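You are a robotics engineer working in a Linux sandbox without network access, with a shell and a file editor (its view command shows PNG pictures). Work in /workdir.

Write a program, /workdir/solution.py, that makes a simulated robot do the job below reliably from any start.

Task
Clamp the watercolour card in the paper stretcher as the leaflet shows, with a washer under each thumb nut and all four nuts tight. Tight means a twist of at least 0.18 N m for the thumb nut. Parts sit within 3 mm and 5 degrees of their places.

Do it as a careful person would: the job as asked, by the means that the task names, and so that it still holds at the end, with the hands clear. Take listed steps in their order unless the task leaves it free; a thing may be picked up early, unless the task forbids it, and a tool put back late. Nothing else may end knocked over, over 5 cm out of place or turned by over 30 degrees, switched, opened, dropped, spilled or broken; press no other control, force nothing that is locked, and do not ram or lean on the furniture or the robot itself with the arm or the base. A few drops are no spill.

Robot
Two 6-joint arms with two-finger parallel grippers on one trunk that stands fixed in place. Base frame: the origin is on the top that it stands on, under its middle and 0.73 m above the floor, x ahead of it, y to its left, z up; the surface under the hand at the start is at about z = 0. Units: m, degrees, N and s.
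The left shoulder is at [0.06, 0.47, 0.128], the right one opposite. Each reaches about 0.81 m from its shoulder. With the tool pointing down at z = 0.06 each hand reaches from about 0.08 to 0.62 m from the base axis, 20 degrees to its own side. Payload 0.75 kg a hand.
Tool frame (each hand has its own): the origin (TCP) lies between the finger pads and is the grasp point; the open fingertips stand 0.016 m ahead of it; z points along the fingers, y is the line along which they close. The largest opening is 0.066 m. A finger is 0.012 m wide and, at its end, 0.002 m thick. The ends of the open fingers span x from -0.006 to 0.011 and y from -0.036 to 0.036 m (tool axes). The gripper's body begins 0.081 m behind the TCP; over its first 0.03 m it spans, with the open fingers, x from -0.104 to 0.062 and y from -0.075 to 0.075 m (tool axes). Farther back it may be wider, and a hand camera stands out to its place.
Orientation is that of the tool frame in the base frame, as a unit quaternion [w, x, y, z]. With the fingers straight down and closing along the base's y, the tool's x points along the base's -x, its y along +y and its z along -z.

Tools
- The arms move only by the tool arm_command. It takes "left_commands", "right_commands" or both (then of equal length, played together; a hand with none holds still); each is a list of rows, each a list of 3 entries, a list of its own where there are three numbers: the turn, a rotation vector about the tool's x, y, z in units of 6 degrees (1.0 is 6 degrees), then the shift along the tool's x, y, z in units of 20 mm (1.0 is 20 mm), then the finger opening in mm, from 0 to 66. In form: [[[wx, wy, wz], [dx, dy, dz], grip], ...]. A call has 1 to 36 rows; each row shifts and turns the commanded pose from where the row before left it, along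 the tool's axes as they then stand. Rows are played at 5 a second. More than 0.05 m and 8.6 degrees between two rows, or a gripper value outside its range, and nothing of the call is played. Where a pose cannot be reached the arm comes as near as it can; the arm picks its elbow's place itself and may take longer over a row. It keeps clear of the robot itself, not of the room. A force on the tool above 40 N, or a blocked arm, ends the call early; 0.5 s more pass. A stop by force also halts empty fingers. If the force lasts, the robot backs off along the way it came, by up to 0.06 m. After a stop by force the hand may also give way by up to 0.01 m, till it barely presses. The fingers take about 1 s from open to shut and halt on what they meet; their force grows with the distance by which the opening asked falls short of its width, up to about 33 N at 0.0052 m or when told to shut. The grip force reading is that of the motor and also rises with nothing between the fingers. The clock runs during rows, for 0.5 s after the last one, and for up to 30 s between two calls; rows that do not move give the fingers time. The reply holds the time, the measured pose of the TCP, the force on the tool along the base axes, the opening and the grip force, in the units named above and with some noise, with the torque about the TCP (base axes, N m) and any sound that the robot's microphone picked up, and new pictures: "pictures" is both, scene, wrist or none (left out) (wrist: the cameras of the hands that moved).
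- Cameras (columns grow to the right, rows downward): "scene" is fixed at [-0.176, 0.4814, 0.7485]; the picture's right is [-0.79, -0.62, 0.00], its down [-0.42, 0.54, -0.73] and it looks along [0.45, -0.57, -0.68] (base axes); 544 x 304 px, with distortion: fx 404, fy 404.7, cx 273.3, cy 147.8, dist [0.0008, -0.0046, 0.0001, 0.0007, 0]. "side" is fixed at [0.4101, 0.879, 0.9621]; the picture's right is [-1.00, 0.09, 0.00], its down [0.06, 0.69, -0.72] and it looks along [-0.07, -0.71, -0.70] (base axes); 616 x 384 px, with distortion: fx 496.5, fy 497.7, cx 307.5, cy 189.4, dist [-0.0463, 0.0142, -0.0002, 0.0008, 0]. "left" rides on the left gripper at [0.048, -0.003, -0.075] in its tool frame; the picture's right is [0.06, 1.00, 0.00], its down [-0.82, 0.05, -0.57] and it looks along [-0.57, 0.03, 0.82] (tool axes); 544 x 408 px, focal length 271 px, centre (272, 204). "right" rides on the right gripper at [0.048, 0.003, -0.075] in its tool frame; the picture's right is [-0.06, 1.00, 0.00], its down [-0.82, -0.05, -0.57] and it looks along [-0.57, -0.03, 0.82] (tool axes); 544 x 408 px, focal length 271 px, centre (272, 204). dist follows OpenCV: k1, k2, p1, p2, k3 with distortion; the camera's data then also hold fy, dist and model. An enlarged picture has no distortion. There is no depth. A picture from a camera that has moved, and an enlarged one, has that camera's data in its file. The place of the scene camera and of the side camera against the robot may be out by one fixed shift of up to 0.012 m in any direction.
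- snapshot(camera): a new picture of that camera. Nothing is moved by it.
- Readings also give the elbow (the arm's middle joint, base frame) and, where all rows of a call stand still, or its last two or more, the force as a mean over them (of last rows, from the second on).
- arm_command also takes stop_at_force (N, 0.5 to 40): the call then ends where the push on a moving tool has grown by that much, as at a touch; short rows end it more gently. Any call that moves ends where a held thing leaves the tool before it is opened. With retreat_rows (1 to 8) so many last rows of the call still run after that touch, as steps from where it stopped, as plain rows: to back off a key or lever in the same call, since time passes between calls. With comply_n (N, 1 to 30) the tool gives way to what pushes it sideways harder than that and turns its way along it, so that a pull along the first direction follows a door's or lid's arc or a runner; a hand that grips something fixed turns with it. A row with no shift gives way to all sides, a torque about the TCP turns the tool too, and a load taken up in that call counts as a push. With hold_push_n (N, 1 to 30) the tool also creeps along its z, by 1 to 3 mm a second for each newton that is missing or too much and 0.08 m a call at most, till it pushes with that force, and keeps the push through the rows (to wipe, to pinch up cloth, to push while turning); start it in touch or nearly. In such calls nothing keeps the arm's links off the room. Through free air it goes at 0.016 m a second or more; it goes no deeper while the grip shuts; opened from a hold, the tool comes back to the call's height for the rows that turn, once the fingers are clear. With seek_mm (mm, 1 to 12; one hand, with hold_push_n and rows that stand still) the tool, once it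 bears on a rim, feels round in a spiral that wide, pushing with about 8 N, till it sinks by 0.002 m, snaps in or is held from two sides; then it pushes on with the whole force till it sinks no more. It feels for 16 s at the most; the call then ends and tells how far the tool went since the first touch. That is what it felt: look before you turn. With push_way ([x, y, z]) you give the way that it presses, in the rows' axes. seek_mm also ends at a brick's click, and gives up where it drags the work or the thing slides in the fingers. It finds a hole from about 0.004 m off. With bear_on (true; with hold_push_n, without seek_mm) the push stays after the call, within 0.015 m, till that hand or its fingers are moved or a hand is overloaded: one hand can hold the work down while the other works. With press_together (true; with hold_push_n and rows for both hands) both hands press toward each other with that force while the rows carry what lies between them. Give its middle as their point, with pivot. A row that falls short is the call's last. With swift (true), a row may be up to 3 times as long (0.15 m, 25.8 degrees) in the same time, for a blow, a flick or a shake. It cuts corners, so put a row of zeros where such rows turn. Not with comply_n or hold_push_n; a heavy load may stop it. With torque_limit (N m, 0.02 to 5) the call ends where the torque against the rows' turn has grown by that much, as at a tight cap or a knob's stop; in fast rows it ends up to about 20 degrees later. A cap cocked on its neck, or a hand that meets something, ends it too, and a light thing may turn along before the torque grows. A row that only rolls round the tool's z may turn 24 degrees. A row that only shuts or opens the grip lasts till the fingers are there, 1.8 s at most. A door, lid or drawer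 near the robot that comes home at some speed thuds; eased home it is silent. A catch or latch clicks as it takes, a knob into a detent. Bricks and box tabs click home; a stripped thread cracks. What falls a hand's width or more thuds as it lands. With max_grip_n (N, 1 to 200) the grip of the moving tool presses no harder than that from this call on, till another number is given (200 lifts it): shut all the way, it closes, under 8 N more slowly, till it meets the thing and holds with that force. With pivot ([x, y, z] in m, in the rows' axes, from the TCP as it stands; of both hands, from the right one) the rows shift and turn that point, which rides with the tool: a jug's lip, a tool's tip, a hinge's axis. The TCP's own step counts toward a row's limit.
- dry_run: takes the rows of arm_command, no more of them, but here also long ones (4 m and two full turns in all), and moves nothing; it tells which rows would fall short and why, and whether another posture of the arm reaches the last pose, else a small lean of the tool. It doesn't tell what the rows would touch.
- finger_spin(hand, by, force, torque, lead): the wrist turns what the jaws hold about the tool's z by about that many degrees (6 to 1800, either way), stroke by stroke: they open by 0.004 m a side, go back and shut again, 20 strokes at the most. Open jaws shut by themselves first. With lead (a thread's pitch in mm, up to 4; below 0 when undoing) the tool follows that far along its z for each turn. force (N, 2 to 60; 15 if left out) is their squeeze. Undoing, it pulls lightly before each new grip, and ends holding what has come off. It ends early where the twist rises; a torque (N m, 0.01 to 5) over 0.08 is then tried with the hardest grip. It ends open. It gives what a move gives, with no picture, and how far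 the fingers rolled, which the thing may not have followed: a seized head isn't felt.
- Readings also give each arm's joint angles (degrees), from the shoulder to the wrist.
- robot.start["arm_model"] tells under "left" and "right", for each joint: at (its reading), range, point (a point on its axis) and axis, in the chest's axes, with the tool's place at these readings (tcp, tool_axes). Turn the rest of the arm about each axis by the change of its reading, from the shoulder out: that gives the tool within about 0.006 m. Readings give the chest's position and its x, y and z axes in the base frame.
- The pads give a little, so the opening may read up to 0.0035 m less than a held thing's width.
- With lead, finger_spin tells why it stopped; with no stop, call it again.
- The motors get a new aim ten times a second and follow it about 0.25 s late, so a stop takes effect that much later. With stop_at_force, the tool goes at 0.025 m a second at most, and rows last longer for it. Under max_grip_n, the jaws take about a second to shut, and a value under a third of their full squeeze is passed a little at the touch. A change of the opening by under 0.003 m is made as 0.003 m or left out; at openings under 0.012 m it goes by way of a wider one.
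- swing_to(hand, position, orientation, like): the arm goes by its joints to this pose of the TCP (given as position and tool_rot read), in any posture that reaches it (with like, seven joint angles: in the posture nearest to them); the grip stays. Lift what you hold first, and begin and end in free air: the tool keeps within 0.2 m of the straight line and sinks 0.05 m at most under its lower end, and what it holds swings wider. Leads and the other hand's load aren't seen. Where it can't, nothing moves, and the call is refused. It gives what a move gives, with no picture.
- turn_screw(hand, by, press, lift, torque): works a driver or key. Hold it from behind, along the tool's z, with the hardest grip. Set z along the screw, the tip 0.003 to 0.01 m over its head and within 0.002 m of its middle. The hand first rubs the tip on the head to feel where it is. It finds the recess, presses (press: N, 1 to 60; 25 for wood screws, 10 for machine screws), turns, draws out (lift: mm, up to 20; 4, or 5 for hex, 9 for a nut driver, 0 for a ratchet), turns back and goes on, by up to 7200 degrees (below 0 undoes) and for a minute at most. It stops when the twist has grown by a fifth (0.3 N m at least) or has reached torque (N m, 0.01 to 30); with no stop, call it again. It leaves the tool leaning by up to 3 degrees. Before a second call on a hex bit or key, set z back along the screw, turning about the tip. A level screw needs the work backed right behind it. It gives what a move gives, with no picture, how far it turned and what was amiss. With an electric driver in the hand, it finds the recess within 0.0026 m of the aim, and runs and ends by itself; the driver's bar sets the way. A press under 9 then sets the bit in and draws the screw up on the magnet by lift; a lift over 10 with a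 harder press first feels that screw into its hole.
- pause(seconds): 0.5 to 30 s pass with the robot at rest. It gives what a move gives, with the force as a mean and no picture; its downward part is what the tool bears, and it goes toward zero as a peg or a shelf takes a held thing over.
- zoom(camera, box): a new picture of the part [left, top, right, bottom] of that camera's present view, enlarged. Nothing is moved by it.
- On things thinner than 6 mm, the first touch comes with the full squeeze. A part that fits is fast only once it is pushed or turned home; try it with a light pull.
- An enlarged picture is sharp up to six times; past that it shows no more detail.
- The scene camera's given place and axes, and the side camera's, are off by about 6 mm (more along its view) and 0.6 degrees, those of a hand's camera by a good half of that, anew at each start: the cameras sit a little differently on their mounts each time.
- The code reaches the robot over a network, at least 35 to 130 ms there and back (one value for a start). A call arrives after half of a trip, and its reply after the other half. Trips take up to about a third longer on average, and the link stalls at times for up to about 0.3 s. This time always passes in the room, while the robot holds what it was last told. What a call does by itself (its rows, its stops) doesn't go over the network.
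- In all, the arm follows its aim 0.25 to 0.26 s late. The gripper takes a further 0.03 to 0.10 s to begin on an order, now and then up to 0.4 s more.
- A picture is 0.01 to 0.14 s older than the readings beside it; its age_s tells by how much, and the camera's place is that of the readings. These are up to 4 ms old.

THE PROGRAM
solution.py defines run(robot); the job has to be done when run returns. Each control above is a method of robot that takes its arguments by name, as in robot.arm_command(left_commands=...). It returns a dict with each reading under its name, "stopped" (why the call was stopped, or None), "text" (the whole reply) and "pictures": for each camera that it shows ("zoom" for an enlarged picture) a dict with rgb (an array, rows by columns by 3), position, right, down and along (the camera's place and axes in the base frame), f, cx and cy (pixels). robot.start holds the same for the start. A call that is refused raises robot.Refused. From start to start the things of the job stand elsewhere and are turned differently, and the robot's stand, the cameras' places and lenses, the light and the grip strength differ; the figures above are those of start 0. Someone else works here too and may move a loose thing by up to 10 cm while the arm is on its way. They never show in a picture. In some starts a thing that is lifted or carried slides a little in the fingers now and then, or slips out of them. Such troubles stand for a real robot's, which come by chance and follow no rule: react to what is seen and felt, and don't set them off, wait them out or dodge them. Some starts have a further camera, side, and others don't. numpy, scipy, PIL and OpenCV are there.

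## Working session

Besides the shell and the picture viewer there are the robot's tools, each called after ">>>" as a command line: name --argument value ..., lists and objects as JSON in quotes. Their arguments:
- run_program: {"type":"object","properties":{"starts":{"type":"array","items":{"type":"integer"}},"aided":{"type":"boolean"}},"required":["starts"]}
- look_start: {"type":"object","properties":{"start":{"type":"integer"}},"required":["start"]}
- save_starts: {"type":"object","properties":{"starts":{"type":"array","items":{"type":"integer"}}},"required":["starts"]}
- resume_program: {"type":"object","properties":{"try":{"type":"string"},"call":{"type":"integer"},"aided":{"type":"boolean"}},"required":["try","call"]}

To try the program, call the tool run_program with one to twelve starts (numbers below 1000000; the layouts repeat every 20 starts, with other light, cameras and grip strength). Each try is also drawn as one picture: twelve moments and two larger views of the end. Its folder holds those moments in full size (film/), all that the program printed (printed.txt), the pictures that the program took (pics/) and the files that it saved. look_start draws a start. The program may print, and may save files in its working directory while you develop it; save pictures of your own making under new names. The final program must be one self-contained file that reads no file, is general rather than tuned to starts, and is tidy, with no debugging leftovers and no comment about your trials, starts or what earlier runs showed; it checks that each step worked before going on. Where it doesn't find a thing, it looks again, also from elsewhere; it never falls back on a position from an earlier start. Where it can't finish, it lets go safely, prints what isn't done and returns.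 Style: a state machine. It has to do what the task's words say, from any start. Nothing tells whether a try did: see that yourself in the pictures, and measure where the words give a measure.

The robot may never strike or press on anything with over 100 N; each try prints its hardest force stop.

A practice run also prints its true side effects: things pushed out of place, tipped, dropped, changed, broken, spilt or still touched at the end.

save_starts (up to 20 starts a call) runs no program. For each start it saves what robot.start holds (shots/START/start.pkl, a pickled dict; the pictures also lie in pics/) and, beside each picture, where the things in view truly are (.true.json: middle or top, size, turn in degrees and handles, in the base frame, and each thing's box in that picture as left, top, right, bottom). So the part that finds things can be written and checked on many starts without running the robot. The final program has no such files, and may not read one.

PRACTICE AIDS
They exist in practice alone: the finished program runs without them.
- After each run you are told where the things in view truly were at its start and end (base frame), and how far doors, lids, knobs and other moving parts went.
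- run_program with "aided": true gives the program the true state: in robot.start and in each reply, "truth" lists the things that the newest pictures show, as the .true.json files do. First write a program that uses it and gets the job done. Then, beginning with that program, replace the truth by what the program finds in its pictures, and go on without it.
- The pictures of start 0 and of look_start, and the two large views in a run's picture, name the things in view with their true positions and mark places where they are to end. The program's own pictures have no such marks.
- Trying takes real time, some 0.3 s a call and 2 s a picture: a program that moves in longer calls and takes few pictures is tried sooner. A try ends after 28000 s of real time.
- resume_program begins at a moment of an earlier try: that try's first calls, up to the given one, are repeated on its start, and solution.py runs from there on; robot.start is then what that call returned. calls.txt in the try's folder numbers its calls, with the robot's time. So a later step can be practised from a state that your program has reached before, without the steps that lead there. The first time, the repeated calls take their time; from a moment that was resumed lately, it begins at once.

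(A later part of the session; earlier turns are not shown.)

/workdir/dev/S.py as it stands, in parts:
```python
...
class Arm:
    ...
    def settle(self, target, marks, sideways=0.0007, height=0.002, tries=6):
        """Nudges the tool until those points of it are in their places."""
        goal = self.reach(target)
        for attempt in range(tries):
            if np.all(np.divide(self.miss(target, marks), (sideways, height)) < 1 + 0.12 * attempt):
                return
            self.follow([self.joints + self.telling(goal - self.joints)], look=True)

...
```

```bash
cd /workdir
for k in 0 3 6 8; do echo "== $k"; awk '/INSPECT short bar/{p=1} /INSPECT washer/{p=0} p' runs/020_start$k/out.txt | grep -E "move|lower|depth|seated|TROUBLE|grip" | cut -c1-170 | head -42; done
```

```text
== 0
   move right cost 2 seat 1 pitch 0 [ 3.   0.  10.5] [ 364.47 -174.45   44.08]
   grip short bar 0.98 1.00 1.00 [ 0.01  0.04  0.14 -1.67  0.12 -0.77] gap 25.2
   grip short bar 0.99 1.00 1.00 [-0.14 -0.05 -0.04  0.06  0.01  0.03] gap 25.2
   lower 4 [-0.1  -0.17 -0.08  0.32  0.02 -0.55] [ 0.4 -0.1 -3.3]     TRUE err [ 0.3 -1.  -0.5] dyaw -0.1 tilt 0/0 [0.359, -0.17, 0.073] #113
   lower -1 [-0.39  0.19  0.05  0.04 -1.52 -1.62] [-0.4 -0.9  0.3]     TRUE err [-0.  -0.6 -0.5] dyaw -0.0 tilt 0/1 [0.359, -0.172, 0.067] #117
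   lower -6 [-0.08 -0.03 -0.18  0.8  -0.32  0.84] [1.3 0.4 2.2]     TRUE err [-0.3 -0.3 -0.1] dyaw -0.2 tilt 0/0 [0.36, -0.171, 0.064] #118
   grip short bar 0.98 1.00 1.00 [-0.1   0.01 -0.01  0.1   0.01  0.03] gap 25.2
   depth 5.2
   lower -25 [ 0.14 -0.1  -0.1   0.77  0.09  4.11] [ 0.5 -1.6  8.5]     TRUE err [-0.3 -0.9  0.2] dyaw -0.2 tilt 0/3 [0.36, -0.17, 0.048] #119
   grip short bar 0.92 0.87 0.60 [-0.14  2.55 -0.17  0.91 -0.07 -0.07] gap 25.2
   depth 17.3 of 25.0
   seated? 0.93 0.78 2 [11.07  0.98 -0.11  0.49  0.22  4.18]     TRUE err [-0.6 -0.8  0.2] dyaw 0.0 tilt 11/12 [0.36, -0.17, 0.048] #123
TROUBLE the short bar is not all the way down
   move right cost 7 seat 1 pitch 0 [ 3.   0.  10.5] [ 364.42 -174.46   44.07]
   grip short bar 0.99 1.00 1.00 [-0.12 -0.16 -0.08 -1.21  0.11 -0.99] gap 25.2
   grip short bar 0.99 1.00 1.00 [-0.22 -0.33 -0.06  0.88  0.04  0.02] gap 25.2
   lower 4 [ 0.22 -0.2  -0.29  0.38  0.25  0.32] [ 0.7  1.2 -2.8]     TRUE err [ 0.3 -0.7 -0.6] dyaw -0.3 tilt 0/0 [0.359, -0.17, 0.074] #134
   lower -1 [ 0.19 -0.17  0.04  0.26 -0.49 -0.19] [1.1 1.4 1.4]     TRUE err [ 0.2 -0.5 -0.1] dyaw 0.1 tilt 0/0 [0.359, -0.171, 0.068] #135
   lower -6 [ 0.34 -0.27  0.03  0.39 -0.2   3.18] [2.2 1.  5.8]     TRUE err [ 0.3 -0.2  0.2] dyaw 0.1 tilt 0/1 [0.359, -0.171, 0.066] #136
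   grip short bar 0.99 1.00 1.00 [-0.16  1.18  0.03  0.14 -0.02  0.03] gap 25.2
   depth 1.6
   lower 12 [-0.12  0.24 -0.02 -0.86 -1.78 -1.43] [ 0.1 -2.1 -4.5]     TRUE err [-0.  -0.8 -0.4] dyaw -0.0 tilt 0/2 [0.358, -0.172, 0.08] #137
   grip short bar 0.99 1.00 1.00 [-0.14  1.49  0.06  0.24 -0.01  0.02] gap 25.2
   lower 4 [-0.06  0.21 -0.14  0.54  0.19  0.09] [ 6.2  5.7 -0.4]     TRUE err [ 1.4 -0.8 -1.8] dyaw -0.1 tilt 0/1 [0.358, -0.17, 0.075] #140
   lower -1 [ 0.21 -0.09 -0.16  0.42  0.03  0.83] [ 1.  -0.3  1.8]     TRUE err [ 1.3 -0.9 -1.1] dyaw -0.1 tilt 0/1 [0.358, -0.17, 0.07] #141
   lower -6 [ 0.19 -0.36 -0.15  1.35 -0.08  2.57] [1.1 0.4 4.5]     TRUE err [ 1.3 -1.1 -1.4] dyaw -0.1 tilt 0/1 [0.359, -0.17, 0.067] #142
   grip short bar 0.99 1.00 0.98 [-0.68  0.49 -0.06  1.14  0.08 -1.21] gap 25.2
   depth 2.1
   lower -25 [ 0.66 -1.04  0.04  1.91 -0.1  14.64] [-1.7 -5.  24.1]     TRUE err [ 1.  -1.  -1.3] dyaw 0.1 tilt 1/1 [0.36, -0.17, 0.06] #143
   grip short bar 0.96 0.95 0.81 [-0.35  0.86  0.06  1.34  0.08 -1.31] gap 25.2
   depth 8.9 of 25.0
   seated? 0.42 0.06 2 [ 0.39 -0.16  0.39 -0.7   2.23  5.01]     TRUE err [-0.8  3.8  5. ] dyaw 0.5 tilt 0/0 [0.36, -0.172, 0.044] #148
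TROUBLE the short bar is not at its place
   move right cost 3 seat 1 pitch 0 [ 3.   0.  10.5] [ 365.4  -173.9    44.02]
TROUBLE the short bar has been moved
   move right cost 5 seat 1 pitch 0 [ 3.   0.  10.5] [ 365.4  -173.9    44.02]
   grip short bar 0.98 0.98 0.92 [ 0.01  0.32 -0.1  -1.16  0.09 -0.05] gap 25.2
   grip short bar 0.99 1.00 0.99 [-0.12 -0.03 -0.    0.24  0.05 -0.1 ] gap 25.2
   lower 4 [-0.19 -0.13  0.07  0.   -0.56 -0.64] [ 0.7  1.5 -2.7]     TRUE err [-0.1 -1.1 -0.6] dyaw 0.1 tilt 0/0 [0.36, -0.17, 0.073] #164
   lower -1 [ 0.05 -0.11  0.09 -0.42  0.28  0.44] [ 5.7  4.3 -1.5]     TRUE err [-0.5 -1.2 -0.5] dyaw 0.2 tilt 0/0 [0.36, -0.169, 0.069] #168
   lower -6 [ 0.29 -0.22  0.26  0.13  0.34  5.  ] [-1.5 -1.6 12.8]     TRUE err [ 0.  -1.1 -1. ] dyaw 0.3 tilt 0/0 [0.36, -0.169, 0.069] #169
   grip short bar 0.99 1.00 0.99 [-0.08 -0.02 -0.03  0.3  -0.01 -0.12] gap 25.2
== 3
   move right cost 2 seat 1 pitch 0 [ 3.   0.  10.5] [ 364.65 -179.2    44.09]
   grip short bar 0.98 1.00 1.00 [-0.05 -0.37 -0.1  -1.26  0.11 -0.65] gap 25.2
   grip short bar 0.99 1.00 1.00 [-0.07  0.    0.02 -0.03  0.01  0.02] gap 25.2
   lower 4 [-0.05 -0.11 -0.14  0.41 -0.02 -2.09] [ 4.7  3.  -1.2]     TRUE err [-0.6 -1.   3. ] dyaw -0.3 tilt 0/0 [0.361, -0.17, 0.068] #149
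   lower -1 [-0.09 -0.2   0.01  0.53 -0.16 -0.1 ] [-0.1 -1.4  0.9]     TRUE err [-0.5 -1.2  3. ] dyaw -0.2 tilt 0/1 [0.361, -0.17, 0.065] #150
   lower -6 [-0.1  -0.26  0.12  0.52  0.22  1.36] [ 0.  -1.   2.6]     TRUE err [-0.5 -0.8  3.4] dyaw -0.1 tilt 0/1 [0.361, -0.17, 0.061] #151
   grip short bar 0.97 0.97 0.88 [-0.05  0.48  0.01  0.56  0.05  3.18] gap 25.2
   depth 7.5
   lower -25 [ 0.14 -0.5   0.18  0.39  0.18  7.13] [-2.1 -1.4 13.7]     TRUE err [-0.6 -0.8  2.2] dyaw -0.0 tilt 1/3 [0.361, -0.17, 0.049] #152
   grip short bar 0.92 0.88 0.65 [-1.14 -2.48 -0.04  0.89  0.1   2.5 ] gap 25.2
   depth 16.1 of 25.0
   seated? 0.94 0.84 2 [-0.66 -2.81 -0.2   0.26  0.72  4.42]     TRUE err [-0.4 -0.4 -0.5] dyaw -0.0 tilt 3/3 [0.361, -0.17, 0.049] #156
TROUBLE the short bar is not all the way down
   move right cost 2 seat 1 pitch 0 [ 3.   0.  10.5] [ 365.   -179.32   44.11]
   grip short bar 0.99 1.00 1.00 [-0.09 -0.06  0.07 -0.67  0.1  -0.6 ] gap 25.2
   grip short bar 0.99 1.00 0.99 [-0.1   0.02  0.03 -0.08  0.02  0.03] gap 25.2
   lower 4 [-0.09  0.08 -0.05 -0.06 -0.25 -0.03] [-4.8 -3.8 -1.8]     TRUE err [-0.8 -1.4  0.1] dyaw 0.1 tilt 0/0 [0.361, -0.17, 0.073] #167
   lower -1 [ 0.07 -0.07 -0.07  0.42  0.15  0.57] [-0.3  1.9  1.5]     TRUE err [-0.3 -0.9 -0.3] dyaw 0.1 tilt 0/0 [0.361, -0.17, 0.069] #169
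   lower -6 [ 0.19 -0.11 -0.09  0.06  0.28  4.69] [-1.6  0.1 13.2]     TRUE err [-0.6 -0.8 -0.2] dyaw 0.1 tilt 0/0 [0.361, -0.17, 0.068] #170
   grip short bar 0.99 1.00 0.98 [ 0.05 -0.21  0.01  0.3   0.01 -0.05] gap 25.2
   depth 0.8
   lower 12 [-0.05  0.02 -0.09  0.33 -1.03 -1.4 ] [-0.6  1.1 -4.6]     TRUE err [-0.4 -1.1 -0.3] dyaw 0.1 tilt 0/1 [0.361, -0.171, 0.08] #171
   grip short bar 0.99 1.00 1.00 [ 0.03 -1.1   0.09  0.08  0.   -0.1 ] gap 25.2
   lower 4 [ 0.07 -0.17  0.04 -0.01 -0.46 -0.17] [ 0.8 -0.2  1.6]     TRUE err [ 2.3 -0.6 -0.1] dyaw 0.2 tilt 0/1 [0.358, -0.171, 0.073] #176
   lower -1 [ 0.04 -0.19  0.06  0.6   0.01 -0.03] [-2.3 -4.3 -0.2]     TRUE err [ 2.  -1.1  0.1] dyaw -0.8 tilt 0/1 [0.359, -0.17, 0.068] #179
   lower -6 [ 0.27 -0.25  0.19  1.07  0.62  2.29] [0.5 0.2 4.6]     TRUE err [ 2.4 -0.4  0.4] dyaw 0.4 tilt 0/3 [0.359, -0.17, 0.065] #180
   grip short bar 0.99 1.00 0.99 [-0.41 -2.38  0.15  2.56 -0.05  0.5 ] gap 25.2
   depth 0.5
   lower 12 [-0.01  0.36  0.16 -1.37 -0.37  0.11] [ 0.8 -0.7 -4.5]     TRUE err [ 1.9 -0.5  0.2] dyaw 0.3 tilt 0/2 [0.357, -0.171, 0.081] #181
   grip short bar 0.99 1.00 0.99 [-0.5  -2.34  0.15  2.37 -0.06  0.44] gap 25.2
   lower 4 [-0.02  0.01  0.11  0.04  0.27 -0.47] [ 4.   4.  -1.8]     TRUE err [ 1.4 -0.8  0.6] dyaw 0.3 tilt 0/1 [0.359, -0.17, 0.072] #188
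   lower -1 [ 0.11 -0.21 -0.06 -0.3   0.5   1.78] [1.1 0.5 2.6]     TRUE err [ 1.  -0.6 -0.1] dyaw 0.1 tilt 0/1 [0.359, -0.17, 0.07] #190
   lower -6 [ 0.18 -0.3  -0.07  1.    0.1   2.26] [-1.6 -0.4  3.9]     TRUE err [ 2.4 -1.   0.4] dyaw 0.1 tilt 0/3 [0.359, -0.17, 0.065] #191
   grip short bar 0.99 0.99 0.98 [-0.67 -2.21 -0.04  2.29  0.05  0.11] gap 25.2
   depth 0.2
   lower 12 [-0.11  0.33 -0.13 -0.3  -2.12 -1.62] [-0.2  0.5 -3.9]     TRUE err [ 2.  -1.2  0.5] dyaw 0.0 tilt 0/2 [0.358, -0.172, 0.079] #192
   grip short bar 0.99 1.00 1.00 [-0.71 -2.27 -0.01  2.03  0.04  0.18] gap 25.2
   lower 4 [ 0.03 -0.17  0.16  0.02 -0.15  0.98] [ 1.2  0.8 -3. ]     TRUE err [ 2.4 -1.3  0.1] dyaw -0.7 tilt 0/1 [0.358, -0.17, 0.074] #200
   lower -1 [ 0.2  -0.25  0.14  0.61  0.36  0.53] [ 6.4  6.1 -1.9]     TRUE err [ 2.  -0.7  0.6] dyaw -0.7 tilt 0/1 [0.359, -0.17, 0.068] #204
   lower -6 [ 0.2  -0.49 -0.15  1.09  0.53  2.11] [ 1.1 -0.5  4.5]     TRUE err [ 2.5 -0.5  0.2] dyaw 0.0 tilt 1/3 [0.359, -0.17, 0.065] #205
   grip short bar 0.99 1.00 0.99 [-0.32 -2.11 -0.12  2.89 -0.    0.32] gap 25.2
   depth 0.4
== 6
   move right cost 3 seat 1 pitch 0 [ 3.   0.  10.5] [ 357.6  -166.92   44.18]
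   grip short bar 0.99 1.00 1.00 [-0.04 -0.2   0.18 -0.43  0.08 -0.06] gap 25.1
   grip short bar 0.99 1.00 0.99 [-0.17 -0.01  0.02  0.08  0.01  0.01] gap 25.1
   lower 4 [ 0.    0.06 -0.12 -0.62  0.15 -0.84] [ 4.5  3.7 -1.9]     TRUE err [-0.9 -0.   0.3] dyaw -0.1 tilt 0/0 [0.36, -0.171, 0.072] #141
   lower -1 [ 0.05 -0.14  0.1   0.05  0.04 -0.46] [ 0.   0.6 -1. ]     TRUE err [-1.2 -0.1 -0.3] dyaw 0.1 tilt 0/0 [0.361, -0.171, 0.068] #145
   lower -6 [ 0.15 -0.17 -0.03  0.05 -0.48  1.46] [0.8 0.9 0.5]     TRUE err [-1.2 -0.6  0.6] dyaw -0.0 tilt 0/0 [0.361, -0.171, 0.064] #146
   grip short bar 0.99 1.00 1.00 [ 0.08 -0.04 -0.03  0.27 -0.01 -0.15] gap 25.1
   depth 4.1
   lower -25 [ 0.21  0.02 -0.18  0.37 -0.02  1.51] [-0.2 -0.5  2.6]     TRUE err [-0.9 -0.1  0.7] dyaw -0.2 tilt 0/0 [0.361, -0.171, 0.045] #147
   grip short bar 0.92 0.87 0.63 [-0.02 -0.06 -0.04  0.46 -0.02 -0.19] gap 25.1
   depth 23.2 of 25.0
   seated? 0.95 0.88 2 [-0.56  0.   -0.17  0.57  0.35 -0.35]     TRUE err [-0.5  0.4 -0.1] dyaw -0.1 tilt 1/0 [0.361, -0.171, 0.044] #151
   move right cost 19 seat 0 pitch 20 [ 3.    0.   11.97] [357.63  59.25  44.26]
   grip short bar 0.99 1.00 1.00 [ 0.37 -0.42  0.16 -0.11  0.12 -0.35] gap 25.3
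   grip short bar 0.99 0.99 0.98 [-0.3  -0.23  0.07  0.07 -0.05  1.51] gap 25.1
   lower 4 [ 0.03  0.07 -0.12  0.41  0.16  0.25] [ 3.   7.5 -2. ]     TRUE err [1.9 0.1 0.5] dyaw -0.0 tilt 0/1 [0.358, 0.055, 0.073] #165
   lower -1 [ 0.11 -0.01 -0.   -0.16  0.17  1.23] [1.7 3.1 2.9]     TRUE err [1.4 0.2 0.5] dyaw 0.1 tilt 0/0 [0.358, 0.055, 0.069] #167
   lower -6 [-0.04 -0.25  0.06  0.72 -0.44 -1.63] [3.5 6.7 1.6]     TRUE err [ 1.3  0.6 -0.3] dyaw 0.1 tilt 0/0 [0.359, 0.054, 0.062] #168
   grip short bar 0.97 0.96 0.91 [ 0.08 -0.34 -0.01 -0.22 -0.03 -0.04] gap 25.1
   depth 7.5
   lower -25 [ 0.45 -0.54  0.18  1.28  0.34  5.72] [2.  1.7 5.5]     TRUE err [0.9 0.4 0.1] dyaw 0.3 tilt 1/2 [0.36, 0.055, 0.05] #169
   grip short bar 0.94 0.92 0.56 [-0.07 -2.42 -0.09 -0.09 -0.03 -0.02] gap 25.1
   depth 16.5 of 25.0
   seated? 0.95 0.88 2 [-1.3   0.16  0.03 -0.6   1.21  0.29]     TRUE err [-0.3 -0.3  0.5] dyaw -0.1 tilt 1/0 [0.36, 0.056, 0.044] #175
== 8
   move right cost 2 seat 1 pitch 0 [ 3.   0.  10.5] [ 352.65 -178.07   44.14]
   grip short bar 0.99 1.00 1.00 [ 0.05 -0.05  0.02 -0.71  0.01 -0.36] gap 25.2
   grip short bar 0.99 1.00 0.98 [-0.08 -0.4  -0.03  0.58 -0.01  0.  ] gap 25.2
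   lower 4 [ 0.12  0.11  0.04 -0.88 -0.19 -0.89] [ 1.6  1.2 -3.9]     TRUE err [-0.3  0.2  0.3] dyaw -0.0 tilt 0/1 [0.359, -0.171, 0.072] #138
   lower -1 [-0.14 -0.18  0.14  0.31 -0.61  0.07] [-3.8 -3.1 -0.9]     TRUE err [-1.   0.7 -0.8] dyaw 0.1 tilt 0/1 [0.361, -0.172, 0.069] #142
   lower -6 [ 0.2  -0.33  0.29  0.3  -0.12  0.36] [-0.1 -0.5  0.7]     TRUE err [-1.   0.3 -0.5] dyaw 0.2 tilt 0/0 [0.361, -0.171, 0.064] #143
   grip short bar 0.99 0.99 0.98 [ 0.01  0.34 -0.01 -0.43  0.02 -0.04] gap 25.2
   depth 5.6
   lower -25 [ 0.33 -0.15  0.08  0.25  0.95  7.21] [-1.9 -2.8 13.1]     TRUE err [-0.1  0.4 -0.7] dyaw 0.0 tilt 0/0 [0.36, -0.17, 0.052] #144
   grip short bar 0.93 0.89 0.66 [-0.12  0.01  0.04  0.24 -0.07 -0.52] gap 25.2
   depth 17.1 of 25.0
   seated? 0.95 0.89 2 [-0.8   0.01 -0.11  0.44  0.54  8.06]     TRUE err [1.4 0.3 0.2] dyaw -0.1 tilt 1/0 [0.36, -0.17, 0.052] #148
TROUBLE the short bar is not all the way down
   move right cost 2 seat 1 pitch 0 [ 3.   0.  10.5] [ 353.95 -177.66   44.16]
   grip short bar 0.99 1.00 1.00 [-0.04 -0.44 -0.23 -0.59  0.03 -0.13] gap 25.2
   grip short bar 0.99 1.00 1.00 [-0.07 -0.06  0.04  0.17 -0.01  0.04] gap 25.2
   lower 4 [-0.1  -0.08 -0.07  0.58  0.66  0.55] [-2.2 -1.4 -1.2]     TRUE err [-0.5  0.4 -0.3] dyaw -0.0 tilt 0/0 [0.362, -0.17, 0.074] #161
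   lower -1 [ 0.14  0.12 -0.03  0.03  0.43  0.57] [0.6 1.  3.3]     TRUE err [-0.   0.3 -0.3] dyaw 0.0 tilt 0/0 [0.361, -0.17, 0.069] #163
   lower -6 [ 0.42 -0.17 -0.04  0.01  0.4   3.08] [-0.4  0.2  6.2]     TRUE err [-0.   0.3  0.2] dyaw -0.0 tilt 0/1 [0.361, -0.17, 0.066] #164
   grip short bar 0.99 1.00 0.99 [ 0.   -1.19  0.08  0.06  0.02 -0.  ] gap 25.2
   depth 1.0
   lower 12 [ 0.06  0.03  0.02 -0.34 -0.3   0.05] [ 0.5 -0.3 -4. ]     TRUE err [-0.4  0.5  0.2] dyaw 0.0 tilt 0/1 [0.361, -0.171, 0.081] #165
   grip short bar 0.98 1.00 0.99 [ 0.11 -1.4   0.1   0.08  0.03  0.14] gap 25.2
   lower 4 [ 0.    0.04  0.09 -0.72 -0.16  0.84] [-3.  -3.2 -0.9]     TRUE err [1.2 0.6 1. ] dyaw 0.1 tilt 0/1 [0.359, -0.171, 0.073] #171
   lower -1 [ 0.1   0.14 -0.15  0.23 -0.07 -0.35] [-1.3 -1.4  1. ]     TRUE err [1.2 0.7 0.8] dyaw -0.1 tilt 0/1 [0.36, -0.171, 0.067] #172
   lower -6 [ 0.18 -0.25 -0.06  0.95  0.31  3.67] [-0.4  0.   6.6]     TRUE err [0.9 0.1 0.8] dyaw -0.0 tilt 0/2 [0.361, -0.17, 0.066] #173
   grip short bar 0.99 1.00 0.98 [-0.12 -1.39  0.03  1.48  0.14  1.13] gap 25.2
   depth 1.1
   lower 12 [ 0.06 -0.23  0.01  0.42 -0.18  0.36] [ 1.2 -0.1 -4.2]     TRUE err [1.4 0.6 1.5] dyaw 0.0 tilt 0/2 [0.36, -0.171, 0.08] #174
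   grip short bar 0.98 1.00 0.98 [ 0.   -1.65  0.07  1.45  0.16  1.32] gap 25.2
   lower 4 [ 0.09  0.16 -0.25 -0.79 -0.22 -0.56] [ 5.5  4.9 -1.7]     TRUE err [1.1 0.6 1.6] dyaw -0.2 tilt 0/1 [0.359, -0.171, 0.071] #182
   lower -1 [ 0.19 -0.16  0.09  0.24  0.02  0.39] [ 0.8 -0.3  1.5]     TRUE err [ 1.2 -0.2  1.5] dyaw 0.1 tilt 0/2 [0.36, -0.17, 0.067] #183
   lower -6 [ 0.28 -0.44  0.1   0.21  0.05  3.41] [-1.2 -2.   6.4]     TRUE err [ 1.2 -0.1  1.6] dyaw 0.1 tilt 1/2 [0.36, -0.17, 0.065] #184
   grip short bar 0.99 1.00 0.99 [-0.19 -1.98  0.17  0.69  0.26  1.89] gap 25.2
   depth 1.0
   lower 12 [ 0.   -0.31  0.17 -0.66 -0.44 -0.28] [ 0.5  0.4 -3.6]     TRUE err [0.3 0.4 1.9] dyaw 0.2 tilt 0/2 [0.36, -0.171, 0.079] #185
   grip short bar 0.99 1.00 0.99 [-0.2  -2.08  0.17  0.81  0.26  1.85] gap 25.2
   lower 4 [-0.17  0.04  0.21  0.06  0.01 -0.3 ] [-3.3 -4.1 -0.8]     TRUE err [1.  0.8 1.9] dyaw 0.2 tilt 0/1 [0.36, -0.171, 0.071] #191
   lower -1 [ 0.07 -0.1  -0.05  0.43  0.05 -0.3 ] [1.  2.2 3.1]     TRUE err [ 1.4 -0.1  1.9] dyaw -0.0 tilt 0/2 [0.36, -0.17, 0.066] #194
   lower -6 [ 0.31 -0.1  -0.13  0.73  0.41  3.59] [-0.6 -0.6  7.5]     TRUE err [1.7 0.3 1.8] dyaw -0.1 tilt 0/2 [0.36, -0.17, 0.065] #195
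   grip short bar 0.98 0.98 0.93 [-0.56 -1.83 -0.1   1.34 -0.01  1.55] gap 25.2
   depth 1.2
```

```bash
cd /workdir; for k in 0 3 6 8; do echo "== $k"; grep -E "measured|calibrated" runs/020_start$k/out.txt | cut -c1-190 | head -9; done; sed -n '1,/^class Fit/p' dev/src/30_vision.py
```

```text
== 0
   calibrated left True 1.0698634004317304
   calibrated right True 0.8249482741987911
   measured 0.89 0.75 2 [-0.24 -0.21 -0.47  1.65 -1.64 -2.85]     TRUE err [ 0.3 -1.9 -2.3] dyaw -0.3 tilt 19/19 [0.361, -0.055, 0.112] #45
   measured 0.69 0.61 2 [-1.23 -0.43 -0.05  1.33 -0.14 -1.27]     TRUE err [ 1.1 -1.  -1.6] dyaw -0.2 tilt 2/2 [0.358, -0.172, 0.08] #139
   measured 0.70 0.71 2 [-1.35  0.34 -0.13  0.79 -0.15  0.18]     TRUE err [ 1.4 -1.3  0.2] dyaw 0.2 tilt 1/0 [0.359, -0.17, 0.081] #172
== 3
   calibrated left True 0.7028590396988635
   calibrated right True 0.6077335996475522
   measured 0.94 0.84 2 [-0.21 -0.04 -0.52 -1.08  2.65 -2.88]     TRUE err [ 0.1 -1.1 -1. ] dyaw 0.2 tilt 19/19 [0.36, -0.053, 0.11] #45
   measured 0.68 0.72 2 [-0.56  1.23 -0.23  2.59  0.01  0.55]     TRUE err [ 2.2 -1.1  0.4] dyaw -0.2 tilt 1/1 [0.361, -0.171, 0.08] #174
   measured 0.68 0.71 2 [-0.6   0.75 -0.07  1.78 -0.03  0.17]     TRUE err [ 1.3 -0.6 -0. ] dyaw 0.1 tilt 1/2 [0.357, -0.171, 0.081] #185
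   measured 0.68 0.72 2 [ 0.14  1.17 -0.17  2.54  0.06  0.43]     TRUE err [ 2.5 -1.2  0.8] dyaw -0.2 tilt 1/2 [0.358, -0.172, 0.079] #196
   measured 0.69 0.74 2 [-1.02  0.77 -0.15  1.75 -0.04  0.19]     TRUE err [ 1.3 -1.  -0.3] dyaw 0.0 tilt 2/3 [0.36, -0.17, 0.08] #231
   measured 0.69 0.74 2 [-0.44  1.05 -0.26  1.9   0.09  0.59]     TRUE err [ 1.9 -0.3  0.8] dyaw -0.1 tilt 1/2 [0.357, -0.171, 0.081] #244
   measured 0.66 0.69 2 [-0.48  1.58 -0.38  3.07  0.12  0.78]     TRUE err [ 2.2 -1.2  0.5] dyaw -0.6 tilt 1/2 [0.359, -0.17, 0.08] #257
== 6
   calibrated left True 2.0735995341194373
   calibrated right True 3.0524404429881753
   measured 0.96 0.85 2 [ 0.19  0.03 -0.14 -0.63  0.53 -3.62]     TRUE err [-0.7 -1.  -2.2] dyaw -0.0 tilt 18/19 [0.361, -0.055, 0.115] #46
   measured 0.94 0.94 0 [-0.1   0.05  0.   -0.03 -0.05  0.07]     TRUE err [-0.8 -0.4  1.3]  tilt 12/12 [0.277, -0.173, 0.084] #317
   measured 0.90 0.83 0 [-0.07  0.05 -0.   -0.03 -0.06  0.06]     TRUE err [-0.7 -0.8  1.1]  tilt 9/8 [0.277, -0.173, 0.086] #326
   measured 0.81 0.36 2 [-6.22  6.24 -1.33 -0.21 -1.98  2.2 ]     TRUE err [ 0.2  0.  -0. ]  tilt 13/15 [0.277, -0.174, 0.086] #335
== 8
   calibrated left True 11.989912708867326
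   calibrated right True 0.6371366859638355
   measured 0.95 0.81 2 [-0.26 -0.15  0.15 -0.12 -0.08 -4.12]     TRUE err [ 0.2 -1.6 -1.9] dyaw 0.4 tilt 19/19 [0.359, -0.052, 0.112] #47
   measured 0.67 0.61 2 [-0.34  1.45  0.04  1.63 -0.21  1.42]     TRUE err [1.2 0.3 1.5] dyaw -0.0 tilt 0/1 [0.361, -0.171, 0.081] #167
   measured 0.67 0.58 2 [-0.37  1.45  0.1   0.65 -0.31  1.98]     TRUE err [0.6 0.5 2.2] dyaw 0.1 tilt 1/2 [0.36, -0.171, 0.08] #177
   measured 0.67 0.66 2 [-0.22  1.47 -0.17  1.26  0.01  1.69]     TRUE err [0.8 0.6 1.7] dyaw -0.2 tilt 1/2 [0.36, -0.171, 0.079] #188
   measured 0.68 0.64 2 [-0.28  1.44 -0.07  1.53 -0.12  1.47]     TRUE err [1.7 0.5 1.1] dyaw -0.0 tilt 1/2 [0.361, -0.171, 0.08] #218
   measured 0.67 0.69 2 [ 0.02  1.66 -0.26  1.31  0.16  1.89]     TRUE err [0.9 0.6 1.8] dyaw -0.2 tilt 0/1 [0.36, -0.171, 0.079] #226
   measured 0.70 0.66 2 [-0.22  0.97  0.04  0.86 -0.16  1.09]     TRUE err [0.4 0.2 1.1] dyaw 0.1 tilt 1/2 [0.359, -0.17, 0.08] #234
# ---------------------------------------------------------------- pictures

def ramp(value, low, high):
    return np.clip((value - low) / (high - low), 0, 1)


def white_gains(rgb):
    """Channel gains that make the bright, nearly neutral pixels of a picture grey."""
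    pixels = rgb[::3, ::3].reshape(-1, 3).astype(float) + 2
    tint = np.log(pixels[:, ::2] / pixels[:, 1:2])
    pale = (np.abs(tint).max(1) < 0.2) & (pixels[:, 1] > 130) & (pixels.max(1) < 245)
    if pale.sum() < 300:
        return None
    red, blue = np.exp(-np.median(tint[pale], 0))
    return np.array([red, 1.0, blue])


class View:
    """A picture with its camera's pose, and a likelihood map for each colour of the kit."""

    def __init__(self, picture, gains, camera=None):
        rgb = np.asarray(picture["rgb"])
        self.focal = np.array([picture["f"], picture.get("fy", picture["f"])], float)
        self.centre = np.array([picture["cx"], picture["cy"]], float) - 0.5
        if picture.get("dist") is not None:
            lens = np.array([[self.focal[0], 0, self.centre[0]], [0, self.focal[1], self.centre[1]], [0, 0, 1]])
            rgb = cv2.undistort(rgb, lens, np.asarray(picture["dist"], float))
        self.camera = picture_pose(picture) if camera is None else camera
        self.glare = ramp(rgb.max(2).astype(np.float32), 235, 250)
        self.image = cv2.GaussianBlur(rgb.astype(np.float32), (0, 0), 0.6) * gains.astype(np.float32)
        self.height, self.width = rgb.shape[:2]
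        self.blind = np.zeros((self.height, self.width), np.uint8)
        self.maps = {}

    def likely(self, colour):
        if colour not in self.maps:
            self.maps[colour] = self.colour_map(colour).astype(np.float32)
        return self.maps[colour]

    def colour_map(self, colour):
        soft = cv2.GaussianBlur(self.image, (0, 0), 0.7) + 5
        level = soft.max(2)
        red, blue = np.log(soft[..., 0] / soft[..., 1]), np.log(soft[..., 2] / soft[..., 1])
        if colour == "green":
            return ramp(-red - blue, 0.17, 0.33) * ramp(-red, 0.1, 0.25)
        if colour == "red":
            return ramp(red + 0.4 * blue, 0.25, 0.42)
        if colour == "wood":
            return ramp(red - blue, 0.14, 0.3) * ramp(red + 0.4 * blue, 0.42, 0.25)
        if colour == "brass":
            return ramp(-blue, 0.35, 0.7) * ramp(red, 0.65, 0.5)
        if colour == "board":
            return ramp(blue - red, 0.04, 0.11) * ramp(-red - blue, 0.33, 0.17)
        if colour == "white":
            neutral = ramp(np.abs(red - blue), 0.25, 0.15) * ramp(blue - red, 0.13, 0.07) * ramp(level, 60, 100)
            return np.maximum(neutral, self.glare * ramp(red - blue, 0.2, 0.1))
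        if colour == "dark":
            return ramp(np.log(level) + 2.5 * np.minimum(np.hypot(red, blue), 0.25), 5.6, 3.0)
        if colour == "black":
            return ramp(level, 90, 55)
        return np.ones_like(level)

    def sides(self, colour, lines):
        """Along lines of pixels: how likely the colour is just before and just after each of them."""
        inside = self.sample(self.likely(colour), lines)
        before, after = (inside[:, :-6] + inside[:, 1:-5]) / 2, (inside[:, 5:-1] + inside[:, 6:]) / 2
        if colour == "dark":
            return ramp(before, 0.15, 0.3), ramp(before - after, 0.06, 0.01)
        if colour == "brass":
            return np.maximum(before, self.sample(self.glare, lines[:, :-6])), after
        return before, after

    def project(self, points):
        local = apply(inverse(self.camera), points)
        return self.centre + self.focal * local[..., :2] / np.maximum(local[..., 2:], 1e-3)

    def ray(self, pixels):
        flat = (np.asarray(pixels, float) - self.centre) / self.focal
        return np.concatenate([flat, np.ones_like(flat[..., :1])], -1) @ self.camera[:3, :3].T

    def on_plane(self, pixels, height):
        rays = self.ray(pixels)
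        return self.camera[:3, 3] + rays * (height - self.camera[2, 3]) / np.minimum(rays[..., 2:], -1e-3)

    def shows(self, pixels, margin=3):
        inside = ((pixels >= margin) & (pixels <= (self.width - 1 - margin, self.height - 1 - margin))).all(-1)
        spots = np.where(inside[..., None], np.round(pixels), 0).astype(int)
        return inside & (self.blind[spots[..., 1], spots[..., 0]] == 0)

    def sample(self, plane, pixels):
        pixels = np.clip(pixels, -1e4, 1e4).astype(np.float32)
        return cv2.remap(plane, pixels[..., 0], pixels[..., 1], cv2.INTER_LINEAR,
                         borderMode=cv2.BORDER_REPLICATE)


def picture_pose(picture):
    axes = np.array([picture["right"], picture["down"], picture["along"]], float).T
    return pose(picture["position"], Rotation.from_matrix(axes).as_matrix())


class Trace:
    """The edges that a view offers near the outline of a shape: a few candidates for each point."""

    CANDIDATES = 3

    def __init__(self, view, shape, place, reach, others=()):
        self.view = view
        eye = view.camera[:3, 3]
        points, along, inward, crease, weights = shape.edges(apply(inverse(place), eye))
        world = apply(place, points)
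        pixels = view.project(world)
        keep = view.shows(pixels) & (apply(inverse(view.camera), world)[:, 2] > 0.01)
        for other, other_place in others:
            back = inverse(other_place)
            keep &= ~other.hides(apply(back, eye), apply(back, world))
        self.points, self.weights = points[keep], weights[keep]
        if not keep.any():
            return
        pixels, crease = pixels[keep], crease[keep]
        tangent = view.project(apply(place, self.points + 1e-4 * along[keep])) - pixels
        tangent /= np.linalg.norm(tangent, axis=1)[:, None] + 1e-12
        normal = tangent[:, ::-1] * (1, -1)
        into = view.project(apply(place, self.points + 1e-4 * inward[keep])) - pixels
        normal *= np.where((into * normal).sum(1) > 0, -1, 1)[:, None]
        steps = np.arange(-reach - 3, reach + 4)
        lines = pixels[:, None] + steps[None, :, None] * normal[:, None]
        profile = sum(view.sample(view.image, lines + side * tangent[:, None]) for side in (-1, 0, 1)) / 3
        before, after = view.sides(shape.colour, lines)
        contrast = (np.linalg.norm(profile[:, 4:-2] - profile[:, 2:-4], axis=2)
                    / (np.linalg.norm(profile[:, 3:-3], axis=2) + 40))
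        light = profile ** GAMMA
        slope = np.linalg.norm(light[:, 4:-2] - light[:, 2:-4], axis=2)
        score = np.sqrt(np.minimum(contrast, 0.3) / 0.3) * ramp(contrast, 0.015, 0.04) * before
        score *= np.where(crease[:, None], 0.6 + 0.4 * after, 1 - 0.85 * after)
        score *= view.shows(lines[:, 3:-3], 1)
        peak = (slope[:, 1:-1] >= slope[:, :-2]) & (slope[:, 1:-1] > slope[:, 2:])
        score = score[:, 1:-1] * peak
        best = np.argsort(-score, 1)[:, :self.CANDIDATES]
        left, middle, right = (np.take_along_axis(slope, best + k, 1) for k in range(3))
        fine = np.clip(0.5 * (left - right) / np.minimum(left - 2 * middle + right, -1e-6), -0.5, 0.5)
        self.normal = normal
        self.scores = np.take_along_axis(score, best, 1)
        self.targets = (pixels * normal).sum(1)[:, None] + best + 1 - reach + fine

    def match(self, place, width):
        """For each point: the miss in pixels, how much it counts, and its change with the pose."""
        view = self.view
        world = apply(place, self.points)
        local = apply(inverse(view.camera), world)
        depth = np.maximum(local[:, 2], 1e-3)
        pixels = view.centre + view.focal * local[:, :2] / depth[:, None]
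        misses = self.targets - (pixels * self.normal).sum(1)[:, None]
        trust = self.scores * np.exp(-0.5 * (misses / width) ** 2)
        best = trust.argmax(1)[:, None]
        scaled = self.normal * view.focal / depth[:, None]
        pull = np.c_[scaled, -(scaled * local[:, :2]).sum(1) / depth] @ view.camera[:3, :3].T
        slopes = np.c_[np.cross(world - place[:3, 3], pull), pull]
        return (np.take_along_axis(misses, best, 1)[:, 0],
                np.take_along_axis(trust, best, 1)[:, 0] * self.weights, slopes)


class Fit:
```

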